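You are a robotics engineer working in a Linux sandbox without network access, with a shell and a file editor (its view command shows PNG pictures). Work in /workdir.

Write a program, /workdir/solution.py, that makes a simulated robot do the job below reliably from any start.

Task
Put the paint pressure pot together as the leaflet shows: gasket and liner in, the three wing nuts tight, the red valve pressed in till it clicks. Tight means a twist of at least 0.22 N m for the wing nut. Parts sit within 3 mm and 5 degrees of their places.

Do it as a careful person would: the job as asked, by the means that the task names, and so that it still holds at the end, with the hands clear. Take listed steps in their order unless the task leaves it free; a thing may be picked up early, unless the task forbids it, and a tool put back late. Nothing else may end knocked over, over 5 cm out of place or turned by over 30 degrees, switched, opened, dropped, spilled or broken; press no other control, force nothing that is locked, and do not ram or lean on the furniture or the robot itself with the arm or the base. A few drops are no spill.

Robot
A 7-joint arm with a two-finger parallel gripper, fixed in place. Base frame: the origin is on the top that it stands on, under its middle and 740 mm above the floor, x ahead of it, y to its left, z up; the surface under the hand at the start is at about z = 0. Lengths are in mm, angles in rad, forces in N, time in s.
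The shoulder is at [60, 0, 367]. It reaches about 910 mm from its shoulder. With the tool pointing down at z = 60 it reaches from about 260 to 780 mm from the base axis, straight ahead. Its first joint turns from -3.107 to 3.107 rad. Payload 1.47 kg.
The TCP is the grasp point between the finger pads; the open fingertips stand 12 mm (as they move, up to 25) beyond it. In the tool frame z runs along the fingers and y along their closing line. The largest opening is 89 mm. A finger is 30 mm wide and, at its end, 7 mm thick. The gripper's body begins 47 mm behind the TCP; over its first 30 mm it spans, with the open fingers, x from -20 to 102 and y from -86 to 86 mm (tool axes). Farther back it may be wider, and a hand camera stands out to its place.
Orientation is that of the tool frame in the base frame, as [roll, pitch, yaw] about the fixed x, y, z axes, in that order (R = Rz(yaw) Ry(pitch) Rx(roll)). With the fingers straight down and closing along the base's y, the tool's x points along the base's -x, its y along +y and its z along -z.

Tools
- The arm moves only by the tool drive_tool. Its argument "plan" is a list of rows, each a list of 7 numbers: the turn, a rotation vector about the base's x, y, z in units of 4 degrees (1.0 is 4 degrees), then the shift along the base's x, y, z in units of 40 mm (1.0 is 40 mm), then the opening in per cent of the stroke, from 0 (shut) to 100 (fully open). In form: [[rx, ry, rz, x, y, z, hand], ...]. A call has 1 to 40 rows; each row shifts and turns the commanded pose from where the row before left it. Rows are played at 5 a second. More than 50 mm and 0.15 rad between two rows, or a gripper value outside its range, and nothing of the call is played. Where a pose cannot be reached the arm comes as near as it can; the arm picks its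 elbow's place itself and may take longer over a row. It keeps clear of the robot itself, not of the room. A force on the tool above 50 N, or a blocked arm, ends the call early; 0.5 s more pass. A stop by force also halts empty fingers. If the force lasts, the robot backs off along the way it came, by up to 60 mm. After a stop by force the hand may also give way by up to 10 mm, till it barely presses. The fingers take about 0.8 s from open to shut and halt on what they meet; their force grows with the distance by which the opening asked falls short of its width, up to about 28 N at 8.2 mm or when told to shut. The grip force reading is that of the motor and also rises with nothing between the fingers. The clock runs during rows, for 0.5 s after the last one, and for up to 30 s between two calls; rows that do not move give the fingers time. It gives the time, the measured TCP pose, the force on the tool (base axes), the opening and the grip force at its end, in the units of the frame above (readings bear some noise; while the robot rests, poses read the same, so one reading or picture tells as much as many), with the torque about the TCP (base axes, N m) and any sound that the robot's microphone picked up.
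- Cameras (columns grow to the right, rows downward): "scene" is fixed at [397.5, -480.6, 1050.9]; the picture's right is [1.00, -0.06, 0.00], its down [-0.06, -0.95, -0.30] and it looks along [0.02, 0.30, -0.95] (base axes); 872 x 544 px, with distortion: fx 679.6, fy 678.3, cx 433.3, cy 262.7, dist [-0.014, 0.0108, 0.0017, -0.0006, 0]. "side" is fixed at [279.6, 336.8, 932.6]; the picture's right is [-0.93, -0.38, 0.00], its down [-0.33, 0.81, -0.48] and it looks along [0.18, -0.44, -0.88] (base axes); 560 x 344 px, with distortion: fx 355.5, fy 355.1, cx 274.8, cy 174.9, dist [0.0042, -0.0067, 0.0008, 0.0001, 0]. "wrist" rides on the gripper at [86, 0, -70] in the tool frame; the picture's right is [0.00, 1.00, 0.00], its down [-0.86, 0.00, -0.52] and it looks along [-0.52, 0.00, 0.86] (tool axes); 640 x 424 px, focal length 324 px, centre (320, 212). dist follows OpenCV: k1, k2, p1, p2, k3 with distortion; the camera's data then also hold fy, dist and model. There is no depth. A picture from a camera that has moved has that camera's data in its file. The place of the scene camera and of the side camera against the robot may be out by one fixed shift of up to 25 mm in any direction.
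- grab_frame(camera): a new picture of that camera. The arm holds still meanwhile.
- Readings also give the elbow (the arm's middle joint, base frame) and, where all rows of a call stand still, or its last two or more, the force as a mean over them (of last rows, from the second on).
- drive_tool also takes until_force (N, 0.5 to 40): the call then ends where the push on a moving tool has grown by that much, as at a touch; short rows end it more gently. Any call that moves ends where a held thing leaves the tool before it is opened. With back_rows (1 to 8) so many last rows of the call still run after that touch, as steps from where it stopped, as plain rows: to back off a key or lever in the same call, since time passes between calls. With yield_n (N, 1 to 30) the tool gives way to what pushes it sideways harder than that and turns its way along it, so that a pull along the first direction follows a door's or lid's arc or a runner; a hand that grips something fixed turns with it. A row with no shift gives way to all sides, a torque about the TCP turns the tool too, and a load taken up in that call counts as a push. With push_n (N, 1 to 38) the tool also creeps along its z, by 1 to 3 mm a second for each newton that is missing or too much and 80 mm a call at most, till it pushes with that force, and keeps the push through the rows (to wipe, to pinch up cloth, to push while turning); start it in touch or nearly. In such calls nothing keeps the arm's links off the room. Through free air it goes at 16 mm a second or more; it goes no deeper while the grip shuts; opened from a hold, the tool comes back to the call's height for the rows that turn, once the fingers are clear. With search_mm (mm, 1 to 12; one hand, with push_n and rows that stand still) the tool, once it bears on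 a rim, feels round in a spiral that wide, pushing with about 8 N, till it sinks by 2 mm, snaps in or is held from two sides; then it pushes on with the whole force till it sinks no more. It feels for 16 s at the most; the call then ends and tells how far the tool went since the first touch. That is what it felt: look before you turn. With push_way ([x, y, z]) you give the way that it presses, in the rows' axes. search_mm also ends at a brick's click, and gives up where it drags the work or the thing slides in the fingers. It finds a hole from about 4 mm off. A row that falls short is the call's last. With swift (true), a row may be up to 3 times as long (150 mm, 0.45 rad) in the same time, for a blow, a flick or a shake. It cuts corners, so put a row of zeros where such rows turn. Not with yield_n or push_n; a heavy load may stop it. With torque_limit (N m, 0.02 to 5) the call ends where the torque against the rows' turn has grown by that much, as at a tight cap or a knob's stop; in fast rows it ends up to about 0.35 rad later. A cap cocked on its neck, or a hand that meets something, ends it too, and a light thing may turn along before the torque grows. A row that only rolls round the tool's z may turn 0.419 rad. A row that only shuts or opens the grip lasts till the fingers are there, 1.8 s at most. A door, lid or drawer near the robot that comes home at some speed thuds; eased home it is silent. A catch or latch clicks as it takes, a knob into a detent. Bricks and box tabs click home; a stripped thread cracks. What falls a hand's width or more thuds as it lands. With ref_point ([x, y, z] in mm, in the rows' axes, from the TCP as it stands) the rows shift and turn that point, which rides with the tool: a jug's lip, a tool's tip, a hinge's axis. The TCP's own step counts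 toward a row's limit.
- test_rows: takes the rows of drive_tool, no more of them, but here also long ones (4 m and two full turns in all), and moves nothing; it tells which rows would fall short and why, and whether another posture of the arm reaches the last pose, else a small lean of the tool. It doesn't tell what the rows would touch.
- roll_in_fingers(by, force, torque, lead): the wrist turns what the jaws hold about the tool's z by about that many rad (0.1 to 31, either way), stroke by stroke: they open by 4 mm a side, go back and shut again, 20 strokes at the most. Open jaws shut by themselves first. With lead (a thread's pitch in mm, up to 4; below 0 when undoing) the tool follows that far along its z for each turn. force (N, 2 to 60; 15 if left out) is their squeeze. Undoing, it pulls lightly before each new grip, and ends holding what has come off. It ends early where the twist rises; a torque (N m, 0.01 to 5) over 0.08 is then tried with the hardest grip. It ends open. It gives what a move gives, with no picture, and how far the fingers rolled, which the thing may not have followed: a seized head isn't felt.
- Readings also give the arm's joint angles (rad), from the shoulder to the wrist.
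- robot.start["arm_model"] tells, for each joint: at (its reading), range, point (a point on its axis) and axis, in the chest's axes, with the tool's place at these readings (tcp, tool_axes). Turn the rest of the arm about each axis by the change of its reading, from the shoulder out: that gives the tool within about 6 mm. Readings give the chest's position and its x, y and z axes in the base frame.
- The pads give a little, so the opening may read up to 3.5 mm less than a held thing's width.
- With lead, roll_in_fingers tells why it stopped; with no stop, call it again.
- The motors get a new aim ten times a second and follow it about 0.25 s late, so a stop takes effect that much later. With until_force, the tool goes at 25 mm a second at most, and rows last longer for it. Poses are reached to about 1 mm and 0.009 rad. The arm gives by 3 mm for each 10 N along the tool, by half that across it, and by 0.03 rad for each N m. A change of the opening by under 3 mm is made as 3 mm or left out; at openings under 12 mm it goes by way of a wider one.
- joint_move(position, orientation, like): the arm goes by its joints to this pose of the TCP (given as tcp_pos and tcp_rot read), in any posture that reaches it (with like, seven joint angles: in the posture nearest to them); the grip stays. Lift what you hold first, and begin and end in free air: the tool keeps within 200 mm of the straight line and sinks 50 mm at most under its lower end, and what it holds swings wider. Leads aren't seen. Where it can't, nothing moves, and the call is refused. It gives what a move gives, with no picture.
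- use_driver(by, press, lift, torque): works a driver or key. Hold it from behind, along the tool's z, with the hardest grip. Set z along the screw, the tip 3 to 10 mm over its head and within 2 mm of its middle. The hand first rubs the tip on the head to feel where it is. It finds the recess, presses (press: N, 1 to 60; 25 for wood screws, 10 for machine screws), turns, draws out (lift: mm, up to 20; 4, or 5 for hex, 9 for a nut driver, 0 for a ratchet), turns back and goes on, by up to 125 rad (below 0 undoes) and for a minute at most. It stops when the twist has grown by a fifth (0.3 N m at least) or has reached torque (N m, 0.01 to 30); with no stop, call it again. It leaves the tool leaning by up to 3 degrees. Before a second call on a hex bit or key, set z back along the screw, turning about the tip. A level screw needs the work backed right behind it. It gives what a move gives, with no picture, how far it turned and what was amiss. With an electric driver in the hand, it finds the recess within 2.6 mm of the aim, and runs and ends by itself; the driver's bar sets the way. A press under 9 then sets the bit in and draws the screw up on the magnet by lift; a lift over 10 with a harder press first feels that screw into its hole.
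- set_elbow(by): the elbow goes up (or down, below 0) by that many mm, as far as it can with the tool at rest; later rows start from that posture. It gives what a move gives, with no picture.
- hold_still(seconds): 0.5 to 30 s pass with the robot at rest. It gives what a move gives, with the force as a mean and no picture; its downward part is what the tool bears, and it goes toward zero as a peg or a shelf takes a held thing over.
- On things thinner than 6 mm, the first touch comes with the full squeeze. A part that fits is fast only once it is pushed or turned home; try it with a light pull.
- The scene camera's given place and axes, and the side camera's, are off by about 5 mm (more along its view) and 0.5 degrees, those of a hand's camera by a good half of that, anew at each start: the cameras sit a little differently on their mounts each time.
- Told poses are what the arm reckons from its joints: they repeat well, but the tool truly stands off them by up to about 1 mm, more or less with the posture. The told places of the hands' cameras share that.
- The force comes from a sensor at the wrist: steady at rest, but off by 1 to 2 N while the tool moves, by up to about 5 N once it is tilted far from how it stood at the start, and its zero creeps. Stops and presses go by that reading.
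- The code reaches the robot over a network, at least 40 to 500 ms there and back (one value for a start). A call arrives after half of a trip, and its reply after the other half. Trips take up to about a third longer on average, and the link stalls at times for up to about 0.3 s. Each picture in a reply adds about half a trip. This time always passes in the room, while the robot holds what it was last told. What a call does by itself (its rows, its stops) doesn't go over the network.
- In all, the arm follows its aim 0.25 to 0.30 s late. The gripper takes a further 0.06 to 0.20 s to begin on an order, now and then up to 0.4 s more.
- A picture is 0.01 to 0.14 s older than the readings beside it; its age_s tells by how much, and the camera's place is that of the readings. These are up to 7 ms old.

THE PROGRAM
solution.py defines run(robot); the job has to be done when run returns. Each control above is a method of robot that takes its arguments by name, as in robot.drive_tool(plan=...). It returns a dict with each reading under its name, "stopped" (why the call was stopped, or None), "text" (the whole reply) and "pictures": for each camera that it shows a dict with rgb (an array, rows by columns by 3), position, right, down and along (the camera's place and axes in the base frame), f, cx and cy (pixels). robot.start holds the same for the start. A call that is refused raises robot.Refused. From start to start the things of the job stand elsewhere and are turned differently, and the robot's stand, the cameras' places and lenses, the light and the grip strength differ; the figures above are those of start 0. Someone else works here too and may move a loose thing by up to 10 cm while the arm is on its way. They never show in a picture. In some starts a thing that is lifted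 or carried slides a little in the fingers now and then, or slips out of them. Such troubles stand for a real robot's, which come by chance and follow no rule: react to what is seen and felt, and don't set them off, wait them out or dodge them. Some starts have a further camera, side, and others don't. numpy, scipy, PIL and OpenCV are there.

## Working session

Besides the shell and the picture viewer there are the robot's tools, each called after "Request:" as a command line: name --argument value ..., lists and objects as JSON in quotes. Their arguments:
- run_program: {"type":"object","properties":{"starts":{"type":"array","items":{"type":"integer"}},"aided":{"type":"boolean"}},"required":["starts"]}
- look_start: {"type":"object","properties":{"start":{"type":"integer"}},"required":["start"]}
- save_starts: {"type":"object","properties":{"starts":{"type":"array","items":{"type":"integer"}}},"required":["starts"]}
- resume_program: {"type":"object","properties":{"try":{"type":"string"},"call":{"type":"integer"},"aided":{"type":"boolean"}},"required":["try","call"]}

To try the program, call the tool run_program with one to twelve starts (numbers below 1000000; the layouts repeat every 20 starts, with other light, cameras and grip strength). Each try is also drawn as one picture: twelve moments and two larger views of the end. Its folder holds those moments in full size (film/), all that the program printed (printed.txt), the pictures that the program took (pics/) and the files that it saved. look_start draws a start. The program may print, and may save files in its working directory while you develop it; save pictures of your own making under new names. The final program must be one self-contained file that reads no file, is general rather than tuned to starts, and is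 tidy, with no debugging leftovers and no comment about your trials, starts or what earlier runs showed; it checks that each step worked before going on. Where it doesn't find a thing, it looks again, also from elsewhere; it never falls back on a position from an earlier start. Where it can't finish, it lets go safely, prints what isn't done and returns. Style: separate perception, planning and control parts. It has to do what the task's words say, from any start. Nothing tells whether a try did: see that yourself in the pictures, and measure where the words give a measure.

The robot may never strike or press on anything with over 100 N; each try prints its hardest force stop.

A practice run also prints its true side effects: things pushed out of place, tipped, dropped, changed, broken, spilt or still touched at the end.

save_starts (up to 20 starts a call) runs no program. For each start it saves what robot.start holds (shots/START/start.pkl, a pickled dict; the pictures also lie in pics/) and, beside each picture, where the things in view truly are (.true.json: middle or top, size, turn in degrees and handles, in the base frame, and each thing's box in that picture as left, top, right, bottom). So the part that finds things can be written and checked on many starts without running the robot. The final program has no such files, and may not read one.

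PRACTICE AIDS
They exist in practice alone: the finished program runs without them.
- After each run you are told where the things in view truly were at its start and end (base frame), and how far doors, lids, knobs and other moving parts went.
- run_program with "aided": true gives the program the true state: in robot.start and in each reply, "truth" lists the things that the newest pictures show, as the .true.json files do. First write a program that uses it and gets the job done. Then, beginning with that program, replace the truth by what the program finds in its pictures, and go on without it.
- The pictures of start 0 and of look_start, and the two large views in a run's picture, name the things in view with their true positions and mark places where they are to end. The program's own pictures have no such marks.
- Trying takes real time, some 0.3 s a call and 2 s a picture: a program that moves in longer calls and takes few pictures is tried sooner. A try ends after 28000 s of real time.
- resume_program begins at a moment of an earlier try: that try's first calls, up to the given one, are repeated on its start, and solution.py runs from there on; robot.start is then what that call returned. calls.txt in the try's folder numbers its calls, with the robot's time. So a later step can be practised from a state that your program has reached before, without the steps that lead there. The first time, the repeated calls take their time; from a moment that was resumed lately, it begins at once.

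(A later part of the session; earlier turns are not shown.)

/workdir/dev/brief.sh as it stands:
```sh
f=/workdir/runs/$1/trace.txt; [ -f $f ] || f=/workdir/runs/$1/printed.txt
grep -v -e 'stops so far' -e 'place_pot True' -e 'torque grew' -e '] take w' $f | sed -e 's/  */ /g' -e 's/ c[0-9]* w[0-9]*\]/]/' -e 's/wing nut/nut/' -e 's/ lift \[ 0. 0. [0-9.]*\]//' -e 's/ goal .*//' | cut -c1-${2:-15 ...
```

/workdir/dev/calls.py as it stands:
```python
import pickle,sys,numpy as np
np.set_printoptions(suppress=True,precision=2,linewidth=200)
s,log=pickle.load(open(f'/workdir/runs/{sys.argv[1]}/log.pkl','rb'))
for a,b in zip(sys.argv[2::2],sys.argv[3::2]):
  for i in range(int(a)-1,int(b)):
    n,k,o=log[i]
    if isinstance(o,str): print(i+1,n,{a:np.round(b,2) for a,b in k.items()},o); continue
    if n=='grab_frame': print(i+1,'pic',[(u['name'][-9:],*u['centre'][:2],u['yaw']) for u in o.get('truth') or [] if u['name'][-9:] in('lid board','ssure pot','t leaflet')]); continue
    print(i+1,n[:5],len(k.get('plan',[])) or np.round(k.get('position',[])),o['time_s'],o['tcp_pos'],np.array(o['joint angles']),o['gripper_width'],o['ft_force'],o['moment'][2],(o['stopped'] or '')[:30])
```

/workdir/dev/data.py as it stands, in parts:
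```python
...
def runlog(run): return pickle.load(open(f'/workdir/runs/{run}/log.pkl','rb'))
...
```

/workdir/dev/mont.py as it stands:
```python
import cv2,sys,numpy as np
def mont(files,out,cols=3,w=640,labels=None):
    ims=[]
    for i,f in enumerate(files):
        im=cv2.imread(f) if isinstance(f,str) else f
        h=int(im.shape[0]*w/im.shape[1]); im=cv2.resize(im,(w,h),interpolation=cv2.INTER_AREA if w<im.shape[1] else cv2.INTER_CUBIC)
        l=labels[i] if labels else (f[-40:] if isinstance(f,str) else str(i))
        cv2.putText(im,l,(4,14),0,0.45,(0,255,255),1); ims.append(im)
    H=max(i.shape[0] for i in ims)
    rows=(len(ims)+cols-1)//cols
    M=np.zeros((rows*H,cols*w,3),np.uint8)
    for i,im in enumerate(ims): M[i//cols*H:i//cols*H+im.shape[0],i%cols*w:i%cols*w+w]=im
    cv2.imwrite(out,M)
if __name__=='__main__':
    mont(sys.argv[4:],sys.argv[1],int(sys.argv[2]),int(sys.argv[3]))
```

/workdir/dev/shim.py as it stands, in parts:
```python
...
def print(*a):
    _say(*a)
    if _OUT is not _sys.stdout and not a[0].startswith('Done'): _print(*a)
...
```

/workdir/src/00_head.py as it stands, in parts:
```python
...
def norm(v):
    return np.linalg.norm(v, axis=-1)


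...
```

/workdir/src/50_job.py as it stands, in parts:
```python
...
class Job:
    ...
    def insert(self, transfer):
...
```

```bash
cd /workdir; python3 - <<'E'
import glob,re,numpy as np
n=0
for f in sorted(glob.glob('runs/0[12]*/trace.txt')+glob.glob('runs/01[3-9]*/printed.txt')):
    for l in open(f):
        if 'see_in_hand' in l:
            a=[np.array(x.split(),float) for x in re.findall(r'\[([^\]]*)\]',l.split('see_in_hand')[1])]; n+=1
            if np.linalg.norm(a[0])>2 or np.linalg.norm(a[1][:2])>3 or (len(a)>3 and np.linalg.norm(a[3])>2.5): print(f.split('/')[1],re.sub(' +',' ',l.strip()).replace('see_in_hand','')[:170])
print(n)
E
sh dev/brief.sh 025_start77 170 | tail -n +26 | cut -c1-150
```

```text
019_start2 [71 115s c35]  d [-1.3 0.4 2.9] r [ 0. 0.6 -0.5] w58.0 liner [453.4 333. 149.6] T0.8 Y35 s0.54 | err [ 0. -0.6 1.3] T0 Y91.0
019_start2 [421 666s c92]  d [-3.9 0.3 2.5] r [ 0.1 -29.7 -1.8] w16.8 wing nut [460.8 382.2 142.2] T29.4 Y-97 s0.55 | err [-0.9 -1.6 -4.7] T6 Y-95.0
019_start2 [425 671s c93]  d [ 0.6 0.1 -0.8] r [-0.1 -0.5 -1. ] w16.8 wing nut [464.3 389.6 146.4] T0.8 Y-99 s0.61 | err [ 0.2 0.8 -4. ] T23 Y-93.0
019_start2 [458 710s c95]  d [-0.7 -0.2 0.2] r [-0.5 1.4 2.4] w16.8 wing nut [465.2 391.4 144.3] T1.9 Y-102 s0.52 | err [ 0.4 0.1 -4.1] T19 Y-96.0
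021_start48 [46 78s c21 w124]  d [ 0.1 -0. 8.1] r [-10.5 -8.6 0.2] w17.3 gasket [331.5 -11.6 144.2] T13.4 Y-101 s0.70 | err [0.7 0. 0.8] T13 Y-156.0
021_start55 [579 1018s c101 w1763]  d [-0.8 0.1 0.5] r [ 0.1 -3.5 0.1] w19.5 valve [337.7 65.4 156.3] T3.4 Y29 s0.60 | err [ 1.8 0.8 -0.8] T13 Y48.0
021_start55 [639 1081s c102 w1835]  d [-0.6 -0.1 0.1] r [-0.3 -7.4 -1.5] w19.5 valve [ 367.5 -348.3 45.6] T7.3 Y-29 s0.56 | err [ 0.5 -0.8 0.4] T11 Y-12.0
022_start41 [68 127s c27 w162]  d [2.9 0.7 7.9] r [ 0.6 2.1 -0.4] w25.6 lid [396.7 -89.2 208.6] T2.2 Y39 s0.77 | err [ 0.3 -0.4 0.4] T2 Y159.0
022_start44 [102 199s c31 w226]  d [-0.2 -0.5 -0.1] r [-0.2 0.2 0.7] w19.5 valve [490. 98.7 156.9] T0.4 Y-12 s0.75 | err [-2. -1.1 -1.1] T2 Y158.0
022_start44 [143 262s c35 w309]  d [-1. -0.2 1.9] r [-0.3 -3.5 -0.2] w19.5 valve [487.9 99.2 155.8] T3.5 Y-12 s0.75 | err [-0.9 -0.7 -0.2] T5 Y158.0
022_start46 [154 277s c58 w359]  d [-1.3 0. 0.3] r [-0. -1.7 -0.4] w19.9 valve [ 423.5 -161.7 155.8] T1.5 Y10 s0.76 | err [-0.2 -0.1 -3.2] T2 Y-53.0
022_start46 [159 284s c58 w369]  d [-0.5 -0. -0.2] r [-0.1 -1.2 -1.1] w19.9 valve [ 423.5 -163.2 156.4] T1.5 Y11 s0.77 | err [-0. -0.5 -3.6] T1 Y-53.0
022_start46 [164 291s c58 w379]  d [ 0.4 0.2 -0.1] r [ 0.1 -0.5 1.5] w19.9 valve [ 423.7 -162.8 156.4] T0.8 Y10 s0.73 | err [ 0.5 -0. -3.6] T1 Y-53.0
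022_start46 [170 309s c59 w411]  d [-0.6 -0.1 -0.1] r [ 0.1 -0.2 1.6] w19.9 valve [ 423.3 -163.2 157.1] T0.6 Y8 s0.61 | err [-0.9 -0.3 -2.9] T2 Y-53.0
022_start46 [175 316s c60 w419]  d [-0.2 -0. 0.4] r [-0.2 -1.1 -2.5] w19.9 valve [ 422.8 -163.4 157.3] T2.0 Y10 s0.77 | err [-0.5 -0.5 -3.8] T2 Y-53.0
022_start46 [180 324s c60 w432]  d [-0.1 0. 0.4] r [-0.1 0.5 -0.7] w19.9 valve [ 422.9 -163.5 155.7] T1.1 Y11 s0.79 | err [-0.1 -0.2 -4.3] T2 Y-53.0
022_start46 [185 330s c60 w441]  d [-0.1 0.2 -0. ] r [ 0. -0.2 1.4] w19.9 valve [ 423.8 -163.1 157.8] T1.0 Y10 s0.77 | err [-0.5 -0.3 -4.2] T1 Y-53.0
022_start46 [190 337s c61 w449]  d [ 0.3 0.1 -0.3] r [-0. -0.3 -0.5] w19.9 valve [ 425. -162.7 157.4] T0.3 Y10 s0.81 | err [ 0.1 -0.7 -3.6] T1 Y-53.0
022_start46 [195 344s c61 w460]  d [-0.7 -0. 0.1] r [-0.1 0.3 -0.7] w19.9 valve [ 424.1 -163.4 157.2] T0.6 Y11 s0.83 | err [ 0. -0.2 -3.8] T1 Y-53.0
023_start51 [218 368s c55 w544]  d [ 0.4 -0.2 0.3] r [-0.3 4. 0.1] w19.4 valve [450.6 294.7 156.7] T3.4 Y11 s0.82 | err [-0.4 1. -0.3] T3 Y165.0
023_start53 [149 290s c37 w344]  d [-0.4 0.2 0.3] r [-0.1 -3. -0.1] w19.5 valve [528.1 -43.4 156.3] T3.1 Y17 s0.72 | err [-0.9 -1.5 0.3] T4 Y-139.0
023_start54 [181 288s c37 w372]  d [-0.6 -0.3 0.2] r [-0.1 -3.3 0.3] w19.5 valve [390.3 29.2 156.8] T3.4 Y37 s0.75 | err [-1.6 -0.6 -0.3] T4 Y-36.0
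023_start57 [44 76s c21 w97]  d [ 0.1 0.1 -1.3] r [-0.9 -4.4 1.1] w16.3 gasket [ 441.6 -119.3 152.9] T4.7 Y-23 s0.83 | err [ 0.8 -0.3 0.5] T5 Y-40.0
023_start57 [215 333s c40 w482]  d [-1.1 -0.2 -0.1] r [-0.4 -3. -1.2] w19.6 valve [ 440.4 -119.9 157.2] T2.9 Y-24 s0.70 | err [-0.6 -0.1 -0.8] T4 Y25.0
023_start57 [264 409s c43 w633]  d [ 0.4 -0.1 -0.3] r [-0.1 3.4 -0.5] w19.6 valve [ 441.4 -120.3 157. ] T2.5 Y-24 s0.73 | err [-0.4 -0.9 -0.1] T2 Y23.0
023_start57 [274 427s c43 w664]  d [-0.4 -0.1 1.2] r [ 0.2 -3.4 0.7] w19.6 valve [ 439.6 -121.5 156.4] T3.1 Y-25 s0.72 | err [ 0.6 -0.9 -0.6] T5 Y23.0
025_start63 [135 225s c44 w371]  d [6.3 0.3 1.3] r [ 0.9 5. -4.9] w16.7 wing nut [448.3 31.5 142.9] T5.1 Y21 s0.57 | err [ 6.2 -0.7 5.5] T0 Y23.0
025_start63 [137 227s c45 w374]  d [-0.3 -0.2 0.7] r [-0.1 -1.5 -0.1] w16.7 wing nut [440.6 31.9 144.5] T1.6 Y21 s0.64 | err [ 6. -0.1 5.1] T5 Y23.0
025_start63 [151 249s c46 w443]  d [-1.5 -0.3 0.9] r [-0.4 -1.2 -0.7] w16.7 wing nut [438.8 31.8 143.2] T1.3 Y16 s0.68 | err [ 4.1 -1.2 3.8] T4 Y17.0
025_start63 [286 466s c76 w809]  d [ 0.5 -0. -2. ] r [-0.1 -1.9 -1. ] w16.7 wing nut [424.9 31.2 147.5] T1.7 Y-152 s0.68 | err [0.2 0.2 0.1] T2 Y28.0
025_start63 [477 769s c106 w1241]  d [ 1.1 -0.1 -1.2] r [ 0.2 -7.6 -5.7] w16.7 wing nut [433.1 55.2 147.1] T7.4 Y17 s0.64 | err [-0.4 0.1 -1.4] T9 Y18.0
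025_start66 [95 189s c35 w324]  d [-1.2 -0.4 6.5] r [-0.1 -1. -1.2] w25.5 lid [ 422.9 -159.4 210.9] T1.0 Y87 s0.77 | err [-1.8 1. -0.2] T1 Y-33.0
025_start66 [411 929s c83 w1397]  d [ 1.1 -0.2 0.7] r [-0.1 -0.9 -1. ] w19.5 valve [ 423. -158.4 156.6] T1.1 Y26 s0.69 | err [-0.7 0.8 3.6] T0 Y-16.0
025_start66 [425 957s c84 w1465]  d [-0.7 -0.3 0.9] r [-0.1 0.3 -1.3] w19.5 valve [ 421.9 -158.8 155.5] T0.7 Y27 s0.76 | err [-0.3 0.4 2.5] T1 Y-17.0
025_start67 [44 96s c45 w255]  d [ 2.6 -1.5 7.8] r [14.7 2.5 -0.4] w17.7 gasket [468. 137.7 144.4] T14.5 Y74 s0.81 | err [ 0.3 1.1 -0.1] T15 Y45.0
025_start72 [513 994s c127 w1640]  d [-3. -0.5 6.3] r [ 0.2 3.9 -0.3] w18.0 valve [ 316.9 -321.5 52.7] T91.8 Y37 s0.74 | err [-2.2 4.7 0.1] T89 Y-152.0
025_start75 [45 82s c28 w189]  d [-2.4 0.5 1. ] r [-0. -0. -0.9] w16.8 gasket [337.5 65.1 151.6] T0.1 Y-135 s0.78 | err [-0.5 0.1 0.2] T0 Y150.0
025_start75 [102 173s c43 w349]  d [-0.1 -0. 2.7] r [ 1.4 -0.6 2.5] w25.5 lid [338.4 65.3 214.8] T0.5 Y71 s0.74 | err [-1.1 -0.4 -0.1] T0 Y71.0
025_start76 [131 236s c64 w448]  d [ 1.1 0.2 -2.1] r [0.3 0.4 0.7] w17.3 wing nut [353. -85.8 146.1] T0.2 Y130 s0.60 | err [ 1. -0.8 1.7] T0 Y-50.0
025_start76 [249 543s c94 w866]  d [-5.9 0. -2.2] r [-0.1 10.7 0.7] w16.7 wing nut [ 447.6 -120.1 139.1] T10.7 Y175 s0.47 | err [-0.7 1.9 -3.5] T3 Y-54.0
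025_start76 [251 544s c94 w869]  d [-0.5 0.2 -0.4] r [ 0. -3. 0.3] w16.7 wing nut [ 447.3 -120. 143.6] T3.0 Y175 s0.46 | err [-0.8 1.5 -4.8] T8 Y-54.0
025_start77 [243 523s c94 w798]  d [0.3 0. 0.3] r [-0.1 0.5 3. ] w4.0 wing nut [ 405.4 -166.8 144.3] T0.8 Y-40 s0.43 | err [0.3 0.3 2.9] T4 Y-37.0
463
[71 153s] place 2v liner [353.2 21.2 0.4] T0.0 Y-10 s0.89 | err [-0.8 -0.8 0.1] T0 Y-102.0
[75 166s] place 4v liner [353.3 21.3 0.5] T0.0 Y-12 s0.91 | err [-0.7 -0.7 0.2] T0 Y-102.0
[75 166s] to_seat w58 cost 0.05 lean 0/0 tipz 73.0
[85 185s] see_in_hand d [-0.2 0.7 0.7] r [ 0.4 -0.4 -1.4] w56.4 liner [ 439.5 -119.9 152.1] T0.8 Y-21 s0.80 | err [-1.1 0.5 -0.2] T0 Y-112.0
[88 191s] see_in_hand d [-0.1 0.5 -0.2] r [-0.3 0.1 -0.1] w56.4 liner [ 441. -121.4 108.4] T0.3 Y-21 s0.86 | err [-0.2 -0.1 0.1] T1 Y-112.0
[90 200s] move False left [0.3 0.2 9.2] F [-0.3, 0.0, 0.3]
[97 209s] place 2v liner [ 441.2 -121. 18.5] T0.0 Y-15 s0.92 | err [ 0.2 -0. 0.2] T0 Y-112.0
[97 209s] Done: the liner.
[101 216s] place 2v lid [ 656.1 -200. 78.2] T0.0 Y75 s0.82 | err [ 0.2 -0.9 0.2] T0 Y-45.0
[101 216s] to_seat w26 cost 0.00 lean 0/0 tipz 27.0
[111 234s] see_in_hand d [ 1.1 0.6 -0. ] r [0.1 0.1 0.2] w25.9 lid [ 440.4 -121.8 216.6] T0.2 Y22 s0.79 | err [ 0.4 -0.1 -0.4] T0 Y-98.0
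[114 241s] see_in_hand d [-0.4 0.1 0.4] r [-0.2 0.1 0.1] w25.9 lid [ 439.8 -120.2 144.3] T0.3 Y23 s0.79 | err [-0.3 -0.6 0.4] T0 Y-98.0
[116 247s] move False left [0. 0. 3.1] F [-0.5, -0.5, -1.9]
[123 256s] place 2v lid [ 440.8 -121.1 96.8] T0.0 Y23 s0.86 | err [-0.3 -0.4 -0.2] T0 Y-98.0
[123 256s] Done: the lid.
[128 265s] place 2v nut [ 623. -326.5 8.3] T0.0 Y20 s0.80 | err [-0. -0.5 -0.1] T0 Y20.0
[128 265s] to_seat w18 cost 0.18 lean 0/0 tipz 2.5
[134 278s] ! drive_tool ['stopped in row 4: the held thing left the tool; the commanded pose is now the measured one']
[134 278s] move False left [ 0. 0.2 -0.1] F [-0.3, -0.2, -0.3]
[134 278s] Trying again: the nut slipped out of the fingers.
[141 288s] place 2v nut [ 622.5 -327.1 8. ] T0.0 Y28 s0.78 | err [ 0.5 -0.1 -0.4] T0 Y27.0
[141 288s] to_seat w18 cost 0.20 lean 0/0 tipz 2.5
[151 307s] see_in_hand d [ 0.3 0.6 -0.2] r [ 0.7 -1.1 0.8] w17.2 nut [417.8 -67.7 144.7] T1.2 Y-38 s0.59 | err [-1. 0.1 -0.7] T0 Y-38.0
[153 312s] move False left [-0.5 0.4 2.4] F [-0.6, 0.2, -0.3]
[160 321s] place 2v nut [417.9 -67.3 126.1] T0.0 Y-42 s0.77 | err [-0.1 -0.3 -0.3] T0 Y-42.0
[164 327s] place 2v nut [418. -67.3 126. ] T0.0 Y-42 s0.71 | err [-0. -0.3 -0.4] T0 Y-42.0
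[185 409s] place 2v nut [417.4 -67.2 119.2] T0.0 Y-155 s0.71 | err [-0.6 -0.2 -0.2] T0 Y-156.0
[190 418s] place 2v nut [ 553.6 -303.4 7.8] T0.0 Y165 s0.77 | err [-0.4 -0.4 -0.6] T0 Y165.0
[190 418s] to_seat w18 cost 0.13 lean 0/0 tipz 2.5
[197 431s] ! joint_move ['stopped: the held thing left the tool; the commanded pose is now the measured one']
[197 431s] Trying again: the nut slipped out of the fingers.
[204 440s] place 2v nut [ 543.3 -320.8 9. ] T88.2 Y128 s0.73 | err [ 0.3 -0. 1.4] T90 Y129.0
[208 452s] place 4v nut [ 543.5 -320.7 9. ] T88.5 Y128 s0.76 | err [0.5 0.1 1.3] T90 Y129.0
[208 452s] to_seat w37 cost 4.82 lean 39/50 tipz 4.6
[216 477s] ! joint_move ['heard: thud', 'stopped: the held thing left the tool; the commanded pose is now the measured one']
[216 477s] Trying again: the nut slipped out of the fingers.
[218 480s] move True left [2. 1.2 1.3] F [-0.2, -0.2, -0.1]
[225 490s] place 2v nut [ 545.3 -156. 0. ] T0.0 Y34 s0.78 | err [ 0.3 0. -0.4] T0 Y34.0
[233 504s] place 4v nut [ 545.2 -156. 0. ] T0.0 Y34 s0.79 | err [ 0.2 0. -0.4] T0 Y34.0
[233 504s] to_seat w4 cost 1.71 lean 10/10 tipz 12.7
[243 523s] see_in_hand d [0.3 0. 0.3] r [-0.1 0.5 3. ] w4.0 nut [ 405.4 -166.8 144.3] T0.8 Y-40 s0.43 | err [0.3 0.3 2.9] T4 Y-37.0
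[245 528s] move False left [0.6 0. 4.6] F [2.5, -1.5, -4.1]
[252 537s] place 2v nut [ 404.3 -166.8 126.1] T0.0 Y-36 s0.75 | err [-0.7 -0.8 -0.3] T0 Y-36.0
[256 544s] place 2v nut [ 404.3 -166.9 126.1] T0.0 Y143 s0.68 | err [-0.7 -0.9 -0.3] T0 Y-36.0
[277 627s] place 2v nut [ 403.8 -167.1 119.3] T0.0 Y163 s0.70 | err [-0.2 -0.1 -0.1] T0 Y163.0
[282 636s] place 2v nut [ 839.9 -262.7 0. ] T0.0 Y55 s0.80 | err [-0.1 0.3 -0.4] T0 Y55.0
[282 636s] to_seat w37 cost 2.79 lean 40/40 tipz 11.3
[293 661s] see_in_hand d [-1.2 0.4 -0.1] r [ 0.1 -0.6 -1.9] w36.8 nut [ 495.6 -129.6 144. ] T1.0 Y114 s0.51 | err [-0.4 0.6 -1.4] T0 Y112.0
[295 666s] move False left [0.3 0.5 9.8] F [-0.6, 0.5, 0.9]
[297 671s] move False left [-0.3 1.1 1.9] F [1.8, 0.4, -3.1]
[299 674s] move True left [-1.2 -1.2 1.1] F [-0.5, -0.4, -0.1]
[304 682s] place 2v nut [ 497.1 -129.5 126.2] T0.0 Y115 s0.72 | err [ 0.1 -0.5 -0.2] T0 Y115.0
[308 689s] place 2v nut [ 497.1 -129.3 126.2] T0.0 Y115 s0.76 | err [ 0.1 -0.3 -0.2] T0 Y115.0
[329 773s] place 2v nut [ 497.2 -129.3 119.3] T0.0 Y104 s0.67 | err [ 0.2 -0.3 -0.1] T0 Y-76.0
[333 780s] place 2v nut [417.8 -67.6 119.7] T0.0 Y24 s0.72 | err [-0.2 -0.6 0.3] T0 Y-157.0
[361 838s] tighten (0.54:0.00) (0.20:-0.01) (0.83:-0.02) (-0.60:-0.01) 1.85:0.02 -1.28:-0.01 1.87:0.12 -1.28:-0.03 -1.22!-0.17 -1.19:0.17 -1.16:0.19 -
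[366 844s] place 2v nut [ 404. -167.3 119.3] T0.0 Y162 s0.64 | err [ 0. -0.3 -0.1] T0 Y162.0
[389 892s] tighten (-0.14:-0.02) 1.85:0.08 -1.27:-0.02 0.69!-0.15 0.72:0.25 0.75:0.24 0.79:0.17 0.83:0.26 0.86:0.27 0.89:0.23 0.93:0.32 0.96:0.22 1.00
[394 900s] place 2v nut [ 497.1 -129.4 119.7] T0.0 Y104 s0.70 | err [ 0.1 -0.4 0.3] T0 Y-76.0
[422 956s] tighten (1.03:-0.01) 1.82:0.02 -1.17:-0.01 1.72:0.16 -1.25:-0.03 -0.90!-0.01 -0.88:0.23 -0.85:0.26 -0.82:0.27 -0.78:0.24 -0.75:0.29 -0.72:0
[427 963s] place 2v nut [417.9 -67.7 118.2] T0.0 Y62 s0.76 | err [-0.1 -0.7 -0.2] T0 Y-118.0
[436 982s] tighten (-1.27:-0.01) -0.90!-0.01 -0.88:0.39 -0.86:0.64
[441 990s] place 2v nut [ 403.7 -167.2 118.7] T0.0 Y115 s0.72 | err [-0.3 -0.2 0.3] T0 Y-65.0
[451 1011s] tighten (0.69:-0.01) 1.22!-0.21 1.24:0.19 1.28:0.27 1.31:0.40
[456 1018s] place 2v nut [ 496.9 -130. 118.5] T0.0 Y44 s0.73 | err [-0.1 -1. 0.1] T0 Y44.0
[466 1037s] tighten (-1.05:-0.01) -0.67!-0.17 -0.65:0.28 -0.62:0.28 -0.59:0.41
[466 1037s] Done: the nuts.
[472 1047s] place 2v valve [ 726.1 -125.5 0.6] T0.0 Y32 s0.82 | err [ 0.1 -0.5 0.6] T0 Y62.0
[472 1047s] to_seat w20 cost 0.01 lean 0/0 tipz 21.0
[480 1065s] ! joint_move ['heard: thud', 'stopped: the held thing left the tool; the commanded pose is now the measured one']
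[480 1065s] Trying again: the valve slipped out of the fingers.
[482 1068s] move True left [ 1.3 2.1 -1.7] F [-0.5, 0.1, -0.7]
[489 1078s] place 2v valve [ 599.5 -153.9 11.8] T65.8 Y23 s0.10 | err [ 70.6 -209. 10. ] T90 Y111.0
[509 1114s] place 2v valve [533.9 74.9 10.7] T91.4 Y-70 s0.69 | err [-0.7 -0.5 0.2] T90 Y111.0
[514 1125s] place 4v valve [534. 75. 10.4] T90.9 Y-69 s0.79 | err [-0.6 -0.4 0.1] T90 Y111.0
[514 1125s] to_seat w20 cost 2.67 lean 41/50 tipz 20.0
[523 1145s] ! joint_move ['stopped: the held thing left the tool; the commanded pose is now the measured one']
[523 1145s] Trying again: the valve slipped out of the fingers.
[530 1155s] place 2v valve [507.8 51.9 -7.3] T0.0 Y-5 s0.29 | err [-1.2 -0.1 -7.3] T180 Y-10.0
[542 1178s] place 2v valve [509.1 51.9 5.3] T3.8 Y1 s0.29 | err [-1.2 -0.1 5.2] T180 Y-10.0
[556 1202s] place 2v valve [508.3 51.6 6.8] T0.0 Y7 s0.26 | err [-0.7 -0.4 6.8] T180 Y-10.0
[563 1217s] place 2v valve [-85.9 619.2 21.6] T83.0 Y35 s0.58 | err [-581.5 552.5 4. ] T180 Y-10.0
[565 1225s] place 3v valve [-26.5 622.6 15.4] T68.3 Y16 s0.42 | err [-527.3 554. 2.8] T180 Y-10.0
[571 1239s] place 4v valve [-32. 630.4 11.4] T68.1 Y17 s0.10 | err [-532.5 561.9 -1.2] T180 Y-10.0
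[598 1284s] place 2v valve [507.9 51.8 -7.4] T0.0 Y3 s0.30 | err [-1.1 -0.2 -7.4] T180 Y-10.0
[631 1344s] place 2v valve [ 62.3 653.4 1.1] T70.2 Y13 s0.27 | err [-439.7 583.9 -12.2] T180 Y-10.0
[638 1356s] place 2v valve [505.4 35. 19.1] T80.6 Y-10 s0.31 | err [0.1 2.4 2.3] T180 Y-10.0
[663 1402s] place 2v valve [504.6 57.5 19.5] T40.9 Y6 s0.27 | err [ 2.5 -5.6 14.6] T180 Y-10.0
[667 1410s] place 2v valve [508.3 51.6 -7.3] T0.0 Y-3 s0.32 | err [-0.7 -0.4 -7.3] T180 Y-10.0
[674 1422s] Stopped, as no valve is to be seen. Not done: the valve.
[676 1431s] end
```

```bash
cd /workdir; sh dev/brief.sh 025_start67 170 | tail -n +26 | cut -c1-150; echo; sh dev/brief.sh 025_start72 170 | grep -v -e 'nut' -e tighten | tail -n +22 | cut -c1-150
```

```text
[72 138s] see_in_hand d [-1.1 -0.5 1.1] r [-1. -0.1 1.3] w56.4 liner [468.2 134.1 152.4] T1.2 Y-44 s0.62 | err [ 0.2 -0. 0.1] T0 Y-141.0
[75 143s] see_in_hand d [ 0.1 -0. 0.4] r [ 0.9 0.7 -3.4] w56.4 liner [469.2 137.1 107.2] T1.3 Y-41 s0.59 | err [-0.4 1.3 1.9] T1 Y-141.0
[77 152s] move False left [-0. -0.2 8.5] F [-0.4, -0.1, 1.0]
[84 160s] place 2v liner [468. 135.8 18.4] T0.0 Y-46 s0.90 | err [-0. 0.8 0.1] T0 Y-141.0
[84 160s] Done: the liner.
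[88 168s] place 2v lid [238.1 396.4 57.7] T91.6 Y-3 s0.17 | err [-518.4 111. 5.7] T57 Y144.0
[93 182s] place 2v lid [774.9 288.4 46.5] T56.9 Y12 s0.48 | err [2.8 0.8 0.4] T57 Y144.0
[98 199s] place 4v lid [775. 288.3 46.2] T56.9 Y-0 s0.70 | err [ 0.9 2. -0.4] T57 Y144.0
[98 199s] to_seat w26 cost 2.31 lean 30/70 tipz 41.8
[107 223s] REFUSED joint_move it found no way there; nothing moved
[108 226s] ! drive_tool ['heard: thud', 'stopped in row 11: the held thing left the tool; the commanded pose is now the measured one']
[108 226s] Trying again: the lid slipped out of the fingers.
[115 237s] place 2v lid [750.8 189.1 60.2] T0.0 Y7 s0.05 | err [-253.4 -256.9 -5.8] T180 Y148.0
[125 268s] place 2v lid [561.9 408.4 77.1] T109.7 Y-81 s0.25 | err [-436.8 -58.6 14.2] T180 Y148.0
[129 278s] place 2v lid [ 643.9 -180.2 51.7] T82.9 Y159 s0.15 | err [-349.6 -630.2 -12.4] T180 Y148.0
[141 311s] place 2v lid [620.2 389.5 75.9] T77.3 Y110 s0.61 | err [-371.3 -72. 19.3] T180 Y148.0
[145 328s] place 4v lid [587.9 398.2 80.6] T90.6 Y75 s0.22 | err [-406.2 -55.9 13.6] T180 Y148.0
[149 345s] place 2v lid [323.6 396.5 55.2] T93.1 Y-14 s0.31 | err [-672.7 -67.7 -9.9] T180 Y148.0
[172 388s] place 2v lid [284.9 407.5 67.8] T102.9 Y-11 s0.27 | err [-708.9 -56.8 13.1] T180 Y148.0
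[176 402s] place 2v lid [631. 352.9 110. ] T80.7 Y-31 s0.35 | err [-361.5 -106.8 58.4] T180 Y148.0
[223 505s] place 2v lid [266.4 400. 57.3] T94.9 Y-5 s0.40 | err [-726.8 -64.2 -1.5] T180 Y148.0
[229 520s] Stopped, as no lid is to be seen. Not done: the lid, the nuts, the valve.
[231 529s] end

[74 136s] move False left [0.4 0. 9.2] F [-0.4, 0.3, 0.7]
[81 144s] place 2v liner [393.7 -52.9 18.5] T0.0 Y-31 s0.93 | err [0.7 0.1 0.2] T0 Y92.0
[81 144s] Done: the liner.
[85 150s] place 2v lid [585.9 2.8 49.9] T179.8 Y-57 s0.77 | err [ 0.5 0.8 -0.1] T180 Y-177.0
[89 160s] place 4v lid [585.8 2.9 49.9] T180.0 Y-57 s0.75 | err [ 0.4 0.9 -0.1] T180 Y-177.0
[89 160s] to_seat NONE
[89 160s] to_mat w7 cost 4.26 lean 60/69 tipz -19.0
[101 183s] see_in_hand d [-0.6 -0.3 -1.2] r [-0.3 0.1 -0.3] w6.8 lid [ 306.1 -313.2 85. ] T56.6 Y-60 s0.72 | err [1.1 0.3 0.5] T57 Y76.0
[103 187s] move False left [0.1 0.2 9.1] F [1.3, 1.2, -2.6]
[111 198s] place 2v lid [ 309.4 -316.9 39.8] T55.5 Y68 s0.83 | err [0.6 0.5 0.6] T55 Y68.0
[116 209s] place 4v lid [ 309.3 -316.9 39.9] T55.5 Y68 s0.82 | err [0.5 0.5 0.7] T55 Y68.0
[116 209s] to_seat w26 cost 0.59 lean 27/30 tipz 28.9
[122 220s] ! drive_tool ['stopped in row 4: the held thing left the tool; the commanded pose is now the measured one']
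[122 220s] move False left [-0.4 0.1 -0.4] F [-0.9, 0.3, 0.4]
[122 220s] Trying again: the lid slipped out of the fingers.
[129 228s] place 2v lid [ 313. -303.3 39.5] T55.2 Y91 s0.82 | err [ 0.8 0.3 -0.5] T55 Y91.0
[133 239s] place 4v lid [ 312.9 -303.3 39.5] T55.4 Y91 s0.81 | err [ 0.7 0.3 -0.5] T55 Y91.0
[133 239s] to_seat w26 cost 0.53 lean 35/20 tipz 27.8
[138 250s] ! drive_tool ['stopped in row 4: the held thing left the tool; the commanded pose is now the measured one']
[138 250s] move False left [-0.6 0.2 -0.2] F [-1.3, 0.4, 0.6]
[138 250s] Trying again: the lid slipped out of the fingers.
[145 259s] place 2v lid [ 316.6 -309.8 40. ] T55.3 Y83 s0.81 | err [0.1 0.7 0.7] T55 Y83.0
[150 269s] place 4v lid [ 316.6 -309.9 40. ] T55.3 Y83 s0.80 | err [0.1 0.7 0.8] T55 Y83.0
[150 269s] to_seat w26 cost 0.55 lean 36/20 tipz 27.8
[164 287s] see_in_hand d [ 0.8 -0.8 -0.5] r [ 0. -0. -0.4] w26.0 lid [393.8 -52.5 217.2] T0.0 Y163 s0.85 | err [-0. 1. 0.2] T0 Y163.0
[167 293s] see_in_hand d [-0.2 -0.1 0.7] r [ 0.2 -0.1 0.1] w26.0 lid [393. -52.7 144.5] T0.2 Y163 s0.85 | err [0.1 0.7 0.5] T0 Y163.0
[169 298s] move False left [0.3 0.3 3.6] F [-1.4, -0.2, -2.0]
[176 307s] place 2v lid [393.4 -52.7 97. ] T0.0 Y163 s0.85 | err [0.4 0.8 0. ] T0 Y163.0
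[176 307s] Done: the lid.
[182 316s] to_seat w18 cost 0.15 lean 0/0 tipz 2.5
[195 339s] move False left [ 0.6 -0.8 4. ] F [0.3, 0.2, -0.1]
[231 432s] to_seat w18 cost 0.18 lean 0/0 tipz 2.5
[243 455s] move False left [ 0.5 -0.4 4.2] F [0.1, -0.1, 0.7]
[280 552s] to_seat w18 cost 0.99 lean 10/10 tipz 7.0
[292 572s] move False left [ 0.7 -0.3 3.5] F [-0.3, 0.2, 1.1]
[468 903s] place 2v valve [ 756.9 -255.6 0.6] T0.0 Y-3 s0.88 | err [-0.1 0.4 0.6] T0 Y-146.0
[468 903s] to_seat w20 cost 0.07 lean 10/10 tipz 21.1
[477 921s] ! joint_move ['heard: thud', 'stopped: the held thing left the tool; the commanded pose is now the measured one']
[477 921s] Trying again: the valve slipped out of the fingers.
[479 923s] move True left [ 2.4 -0.5 1.5] F [-0.2, 0.2, 1.1]
[484 930s] place 2v valve [465.3 -73.1 22.9] T89.7 Y74 s0.82 | err [0.1 1.2 0. ] T90 Y-106.0
[489 938s] place 4v valve [465.5 -73.4 23. ] T89.8 Y41 s0.77 | err [0.3 1.1 0. ] T90 Y-106.0
[489 938s] to_seat NONE
[489 938s] to_mat w20 cost 1.64 lean 30/32 tipz 26.9 lift [ 61.7 0. 102.9]
[490 948s] Trying again: the arm finds no clear way.
[499 959s] place 2v valve [465.7 -73.2 23.4] T90.0 Y75 s0.82 | err [0.4 1.1 0.4] T90 Y-106.0
[504 967s] place 4v valve [465.6 -73.2 23.1] T90.2 Y75 s0.75 | err [0.3 1.2 0. ] T90 Y-106.0
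[504 967s] to_seat NONE
[504 967s] to_mat w20 cost 2.05 lean 40/42 tipz 27.0 lift [ 61.7 0. 102.9]
[513 994s] see_in_hand d [-3. -0.5 6.3] r [ 0.2 3.9 -0.3] w18.0 valve [ 316.9 -321.5 52.7] T91.8 Y37 s0.74 | err [-2.2 4.7 0.1] T89 Y-152.0
[515 998s] move False left [ 0.3 -0.8 10.5] F [1.6, 0.9, 1.3]
[522 1008s] place 2v valve [ 321.3 -330.5 10.4] T91.3 Y33 s0.81 | err [ 0.7 1.1 -0.1] T90 Y-152.0
[527 1019s] place 4v valve [ 321. -330.6 10.2] T90.7 Y30 s0.84 | err [ 0.5 1. -0.1] T90 Y-152.0
[527 1019s] to_seat w20 cost 2.67 lean 41/50 tipz 20.0
[541 1044s] place_pot False 1v pot [392.6 -52.3 0.1] T0.0 Y43 s0.86 | err [0.6 0.7 0.1] T0 Y163.0
[551 1059s] see_in_hand d [ 0.7 -0.4 0.8] r [0. 2.3 0.4] w19.6 valve [392.7 -52.9 155.9] T2.0 Y-93 s0.66 | err [ 0.1 -0.4 -0.2] T2 Y118.0
[551 1059s] place_pot False 1v pot [392.6 -52.3 0.1] T0.0 Y43 s0.86 | err [0.6 0.7 0.1] T0 Y163.0
[553 1062s] move False left [-0.1 -0.5 12.8] F [-1.7, 1.0, 2.2]
[555 1067s] move False left [-0.5 -1.1 11.9] F [-3.2, -0.7, 3.2]
[557 1071s] move False left [ 0.4 -0. 10.8] F [-1.6, 0.9, 1.9]
[559 1075s] move False left [0.3 0.4 7.7] F [-0.3, -0.4, 2.2]
[561 1080s] move False left [-0.1 0.2 3.7] F [-1.3, 0.2, 3.4]
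[568 1088s] place 2v valve [391.8 -52.9 137.6] T0.0 Y-91 s0.85 | err [0.8 0.1 0.6] T0 Y122.0
[572 1098s] ! drive_tool ['heard: snap']
[572 1098s] move False left [ 0.6 -0.4 20.4] F [0.1, 0.4, 1.2]
[573 1099s] Done: the valve.
[576 1104s] end
```

```bash
cd /workdir; python3 dev/calls.py 025_start67 99 111 | cut -c1-220; sh dev/brief.sh 025_start67 170 | head -25; python3 - <<'E'
import sys; sys.path.insert(0,'/workdir/dev')
from data import *
s,log=runlog('025_start67')
print(np.array(log[107][1]['plan'])[:14])
for i in range(101,108):
    o=log[i][2]
    if not isinstance(o,str) and 'tcp_rot' in o: print(i+1,o['tcp_pos'],Rotation.from_euler('xyz',o['tcp_rot']).as_matrix()[:,2])
E
```

```text
99 drive 1 208.3 [744.7, 303.4, 173.6] [ 0.47  1.07 -0.01  0.89 -0.2   1.   -0.48] 44.1 [0.1, 0.1, 0.0] -0.03 
100 joint [765. 327. 159.] 213.1 [764.4, 327.2, 158.9] [ 0.69  1.06 -0.34  1.14 -0.04  0.56  2.86] 44.1 [-0.2, 0.3, 0.2] -0.04 
101 joint [765. 327. 119.] 214.3 [764.6, 327.2, 118.5] [ 0.69  1.14 -0.34  1.11 -0.04  0.51  2.88] 44.1 [0.3, 0.3, -0.1] -0.05 
102 pic [('ssure pot', 468.0, 135.0, -13.0), ('lid board', 710.0, 192.0, 1.0), ('t leaflet', 394.0, 489.0, -1.0)]
103 drive 3 217.4 [786.8, 324.8, 80.2] [ 0.62  1.32 -0.33  0.86 -0.02  0.56  2.86] 44.1 [0.0, -0.1, 0.3] -0.02 
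104 drive 1 218.8 [786.7, 324.5, 79.9] [ 0.62  1.32 -0.33  0.86 -0.02  0.56  2.86] 25.5 [0.3, -0.1, 0.4] -0.03 
105 drive 9 221.4 [786.5, 325.2, 181.4] [ 0.65  1.12 -0.34  0.95 -0.01  0.68  2.81] 25.5 [0.0, 0.3, -2.1] -0.06 
106 joint [787. 325. 232.] 222.7 [786.7, 326.1, 232.3] [ 0.57  1.03 -0.17  0.92 -0.2   0.78  2.87] 25.5 [0.1, 0.3, -2.0] -0.05 
107 joint_move {'position': array([510.67, 319.53, 814.82]), 'like': array([-0.34, -0.41,  0.7 ,  1.94, -0.33, -0.27,  0.86]), 'orientation': array([-0.96, -1.26, -1.7 ])} it found no way there; nothing moved
108 drive 40 225.9 [809.4, 297.5, 351.3] [ 0.45  0.8  -0.08  1.1  -0.18  0.6   2.53] 0.0 [0.1, 0.2, -0.4] -0.05 stopped in row 11: the held th
109 drive 1 227.3 [809.5, 297.5, 351.7] [ 0.45  0.8  -0.08  1.1  -0.18  0.6   2.53] 9.9 [-0.1, 0.4, 0.2] -0.06 
110 drive 3 228.8 [781.5, 293.0, 387.2] [ 0.47  0.65 -0.09  1.24 -0.19  0.6   2.54] 9.9 [-0.3, 0.2, 0.6] -0.05 
111 drive 1 230.5 [781.5, 293.0, 386.8] [ 0.47  0.65 -0.09  1.24 -0.19  0.6   2.54] 88.8 [-0.3, 0.4, 0.2] -0.06 
[29 43s] survey cam [1.2 1.8 2.1] [-0.1 0.2 -0.2]
 leaflet [398.1 490.3 0. ] T0.0 Y-1 s0.88
 lid board [710.5 193.5 0. ] T0.0 Y1 s0.95 
 gasket board [206. 234.3 -0. ] T0.0 Y-33 s0.78 
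 pot [468.6 136.1 0. ] T0.0 Y107 s0.84 
 gasket [181.4 196.9 17.2] T0.2 Y1 s0.86 
 liner [259.6 313. 9.1] T0.1 Y7 s0.93 
 lid [238.7 398. 52.5] T92.7 Y-4 s0.37 
 lid [710.8 225.6 68.6] T4.7 Y86 s0.30 
 valve [543.1 17.9 0.6] T1.5 Y-4 s0.81 
 nut [712.1 118.4 7.9] T0.5 Y101 s0.82 
 nut [759.6 62.8 -0.1] T2.4 Y78 s0.67 
 nut [750.5 324.5 6.7] T65.3 Y22 s0.64 
 nut [144.9 162.2 19.3] T125.3 Y131 s0.47 
[29 43s] Done: finding the parts.
[34 79s] place 2v gasket [180.8 196.9 17.1] T0.0 Y-0 s0.75 | err [ 0.8 0.9 -0.3] T0 Y-33.0
[34 79s] to_seat w18 cost 0.37 lean 10/10 tipz -4.7
[44 96s] see_in_hand d [ 2.6 -1.5 7.8] r [14.7 2.5 -0.4] w17.7 gasket [468. 137.7 144.4] T14.5 Y74 s0.81 | err [ 0.3 1.1 -0.1] T15 Y45.0
[46 100s] see_in_hand d [ 0.1 0. -0.1] r [ 0.1 -0.1 -0.2] w17.7 gasket [468.6 136.3 152.2] T0.0 Y75 s0.83 | err [ 0.6 1.3 -0.2] T0 Y45.0
[49 104s] see_in_hand d [-0.3 0.1 -0.1] r [-0.1 -0. -0. ] w17.7 gasket [468.5 135.6 113.6] T0.0 Y75 s0.79 | err [0.5 0.6 0.2] T0 Y45.0
[51 107s] move False left [ 0. -0.2 14.7] F [0.1, -0.3, 1.1]
[58 116s] place 2v gasket [468.7 135.6 92.4] T0.0 Y77 s0.81 | err [ 0.7 1.6 -0. ] T0 Y45.0
[58 116s] Done: the gasket.
[62 123s] place 2v liner [259.2 313. 8.2] T0.0 Y8 s0.93 | err [ 0.2 1. -0.1] T0 Y-91.0
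[62 123s] to_seat w58 cost 0.03 lean 0/0 tipz 73.0
[[ 0.07 -0.15  0.33  0.08 -0.06  0.26  0.  ]
 [ 0.06 -0.17  0.33  0.07 -0.06  0.26  0.  ]
 [ 0.06 -0.18  0.33  0.07 -0.06  0.27  0.  ]
 [ 0.05 -0.19  0.33  0.06 -0.06  0.27  0.  ]
 [ 0.04 -0.2   0.33  0.06 -0.07  0.27  0.  ]
 [ 0.03 -0.21  0.33  0.05 -0.07  0.28  0.  ]
 [ 0.02 -0.22  0.33  0.05 -0.07  0.28  0.  ]
 [ 0.01 -0.23  0.33  0.04 -0.07  0.28  0.  ]
 [-0.   -0.25  0.33  0.04 -0.07  0.28  0.  ]
 [-0.01 -0.26  0.33  0.03 -0.07  0.29  0.  ]
 [-0.02 -0.27  0.33  0.02 -0.06  0.29  0.  ]
 [-0.03 -0.28  0.32  0.02 -0.06  0.29  0.  ]
 [-0.05 -0.29  0.32  0.01 -0.06  0.29  0.  ]
 [-0.06 -0.29  0.32  0.01 -0.06  0.29  0.  ]]
103 [786.8, 324.8, 80.2] [ 0.49 -0.05 -0.87]
104 [786.7, 324.5, 79.9] [ 0.49 -0.05 -0.87]
105 [786.5, 325.2, 181.4] [ 0.49 -0.06 -0.87]
106 [786.7, 326.1, 232.3] [ 0.49 -0.05 -0.87]
108 [809.4, 297.5, 351.3] [ 0.62  0.1  -0.78]
```

View /workdir/runs/025_start67/film.png

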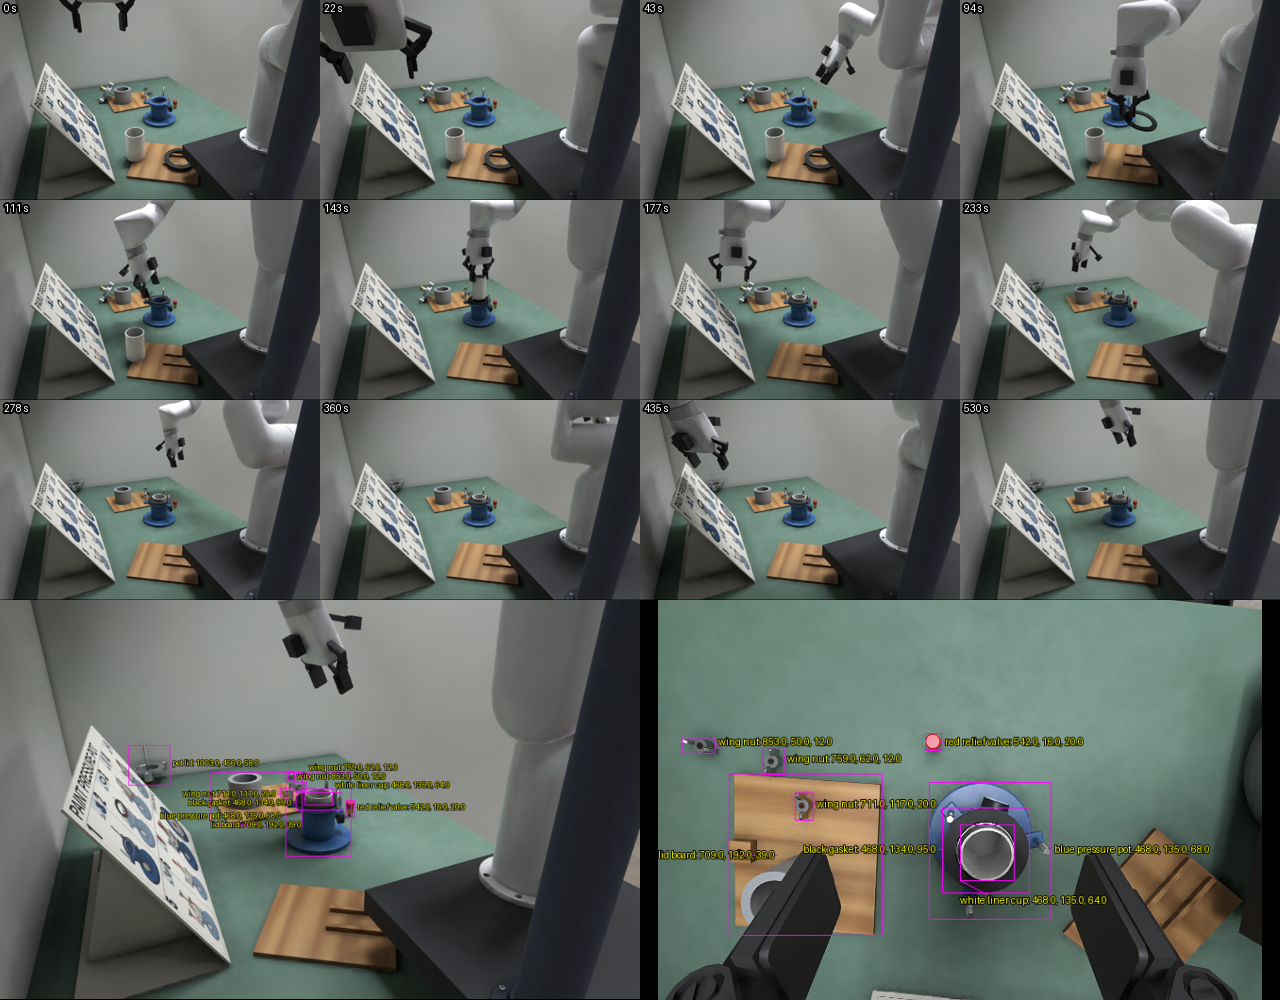

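```bash
cd /workdir; cat dev/t_hand.py; cat dev/replay.py; cat dev/mont.py; sh dev/brief.sh 025_start76 170 | awk -F'[][ ]' '($2>=238 && $2<=265)'; sh dev/brief.sh 025_start66 170 | awk -F'[][ ]' '($2>=400)'
```

```text
"""Re-fit the in-hand views of runs, from the held pose that the run had before each; compare with truth."""
from data import *
import re
def cases(run):
    f=sorted(glob.glob(f'/workdir/runs/{run}/[pt]r[ia]*.txt'))[-1]
    for l in open(f):
        if 'see_in_hand' in l: yield int(l[1:].split()[0]),l
if __name__=='__main__':
  run='020_start7'; cam=runcam(run); ims=[]
  for n,p in ((44,(468,134.7,152.4)),(48,(467,134.8,113.1)),(77,(468,134,153)),(86,(465,134.6,113))):
    v=runview(run,n,cam); t0=time.time(); r=see_in_hand(v,GASKET,inverse(v.tool)@pose(p)); t=Thing(GASKET,v.tool@r.pose)
    u=[u for u in v.truth if u['name']=='black gasket'][0]
    print(n,r.support,t.middle-u['centre'],tilt(t.pose)/DEG,u['tilt'],time.time()-t0); ims.append(overlay(v,[t]))
  mont(ims,'/workdir/tmp/a.jpg',4,380)
"""python3 -i style helper: replay a run's log through that run's own solution.py up to a call; gives the namespace and job."""
import sys,pickle,glob,cv2,os,json
import numpy as np
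class Stop(BaseException): pass
class Replay:
    class Refused(Exception): pass
    def __init__(s,run,upto=None):
        s.start,s.log=pickle.load(open(f'/workdir/runs/{run}/log.pkl','rb')); s.i=0; s.upto=upto or len(s.log)
        s.pics=[f for f in sorted(glob.glob(f'/workdir/runs/{run}/pics/*_wrist.png'),key=lambda f:(len(f),f))][1:]
    def __getattr__(s,name):
        def call(**k):
            if s.i>=s.upto: raise Stop
            n,a,o=s.log[s.i]; s.i+=1
            if n!=name: print('DIVERGED at',s.i,n,name); raise Stop
            if isinstance(o,str): raise s.Refused(o)
            if n=='grab_frame': o['pictures']['wrist']['rgb']=cv2.imread(s.pics.pop(0))[:,:,::-1]
            return o
        return call
def replay(run,upto,source=None):
    import types
    m=types.ModuleType('sol'); sys.modules['sol']=m
    exec(compile(open(source or f'/workdir/runs/{run}/solution.py').read(),'sol','exec'),m.__dict__)
    jobs=[]; init=m.Job.__init__
    def i2(j,r): init(j,r); jobs.append(j)
    m.Job.__init__=i2
    try: m.run(Replay(run,upto))
    except Stop: pass
    return m,jobs[0]
import cv2,sys,numpy as np
def mont(files,out,cols=3,w=640,labels=None):
    ims=[]
    for i,f in enumerate(files):
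        im=cv2.imread(f) if isinstance(f,str) else f
        h=int(im.shape[0]*w/im.shape[1]); im=cv2.resize(im,(w,h),interpolation=cv2.INTER_AREA if w<im.shape[1] else cv2.INTER_CUBIC)
        l=labels[i] if labels else (f[-40:] if isinstance(f,str) else str(i))
        cv2.putText(im,l,(4,14),0,0.45,(0,255,255),1); ims.append(im)
    H=max(i.shape[0] for i in ims)
    rows=(len(ims)+cols-1)//cols
    M=np.zeros((rows*H,cols*w,3),np.uint8)
    for i,im in enumerate(ims): M[i//cols*H:i//cols*H+im.shape[0],i%cols*w:i%cols*w+w]=im
    cv2.imwrite(out,M)
if __name__=='__main__':
    mont(sys.argv[4:],sys.argv[1],int(sys.argv[2]),int(sys.argv[3]))
[240 526s] place_pot False 1v pot [ 389.6 -129.3 -0. ] T0.0 Y40 s0.81 | err [-0.4 -0.3 -0. ] T0 Y-79.0
[249 543s] see_in_hand d [-5.9 0. -2.2] r [-0.1 10.7 0.7] w16.7 nut [ 447.6 -120.1 139.1] T10.7 Y175 s0.47 | err [-0.7 1.9 -3.5] T3 Y-54.0
[249 543s] place_pot False 1v pot [ 390. -129. -0.] T0.0 Y40 s0.81 | err [ 0. -0. -0.] T0 Y-79.0
[251 544s] see_in_hand d [-0.5 0.2 -0.4] r [ 0. -3. 0.3] w16.7 nut [ 447.3 -120. 143.6] T3.0 Y175 s0.46 | err [-0.8 1.5 -4.8] T8 Y-54.0
[251 544s] place_pot False 1v pot [ 390. -129. -0.] T0.0 Y40 s0.81 | err [ 0. -0. -0.] T0 Y-79.0
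[253 548s] move False left [-0.1 -0.2 8.6] F [-0.8, -1.0, 0.3]
[255 552s] move False left [1. 0.1 8.2] F [-1.1, -1.2, 0.5]
[257 557s] move False left [-0.6 -0. 8.2] F [-1.4, -1.2, 1.0]
[259 561s] move True left [-1. 2.8 0.3] F [-1.7, 3.1, 0.6]
 leaflet [702.4 98. -0. ] T0.0 Y-46 s0.74 
 lid board [ 643. -304.1 -0. ] T0.0 Y-51 s0.89 
 gasket board [256.4 127.5 -0. ] T0.0 Y-47 s0.79 
 pot [ 423.7 -160.6 -0. ] T0.0 Y86 s0.86 
 gasket [223.5 96.9 17.3] T0.3 Y-1 s0.87 
 liner [323.2 -40.3 0.6] T0.4 Y6 s0.90 
 lid [ 672.4 -280.2 78. ] T0.1 Y69 s0.87 
 valve [ 768.3 -345.2 1.5] T2.4 Y-4 s0.91 
 nut [ 626.3 -402.4 8.4] T0.8 Y14 s0.79 
 nut [ 589.6 -365.2 8.1] T1.5 Y160 s0.79 
 nut [ 605.6 -146.2 0.4] T1.6 Y29 s0.76 
[400 906s] place 2v valve [ 769.4 -345.4 0.7] T0.0 Y-3 s0.89 | err [0.4 1.6 0.7] T0 Y-45.0
[400 906s] to_seat w20 cost 0.44 lean 20/20 tipz 18.8
[411 929s] see_in_hand d [ 1.1 -0.2 0.7] r [-0.1 -0.9 -1. ] w19.5 valve [ 423. -158.4 156.6] T1.1 Y26 s0.69 | err [-0.7 0.8 3.6] T0 Y-16.0
[413 935s] move False left [ 0.2 -0.5 14.3] F [0.4, -0.4, 0.5]
[415 940s] move False left [ 0.5 -1.4 11. ] F [2.2, -2.9, -1.6]
[417 945s] move False left [ 0.1 -0.6 8.4] F [0.8, -3.3, -1.2]
[419 950s] move False left [-0. -0.4 6.9] F [0.5, -1.1, 1.4]
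[421 955s] move False left [ 1.1 -0.9 6.7] F [0.8, -1.9, 1.0]
[425 957s] see_in_hand d [-0.7 -0.3 0.9] r [-0.1 0.3 -1.3] w19.5 valve [ 421.9 -158.8 155.5] T0.7 Y27 s0.76 | err [-0.3 0.4 2.5] T1 Y-17.0
[427 963s] move False left [ 0. -0.7 7. ] F [0.3, -0.8, -0.6]
[429 968s] move False left [ 0.4 -0.8 5.6] F [0.8, -2.2, 0.6]
[431 971s] move True left [-0.9 1.8 -0. ] F [-0.1, 0.2, 0.2]
[436 978s] place 2v valve [ 422.6 -159.7 137.5] T0.0 Y24 s0.87 | err [-0.4 1.3 0.5] T0 Y-17.0
[440 988s] ! drive_tool ['heard: snap']
[440 988s] move False left [ 0.8 -0.7 20.3] F [-0.3, 0.4, 0.9]
[441 990s] Done: the valve.
[444 996s] end
```

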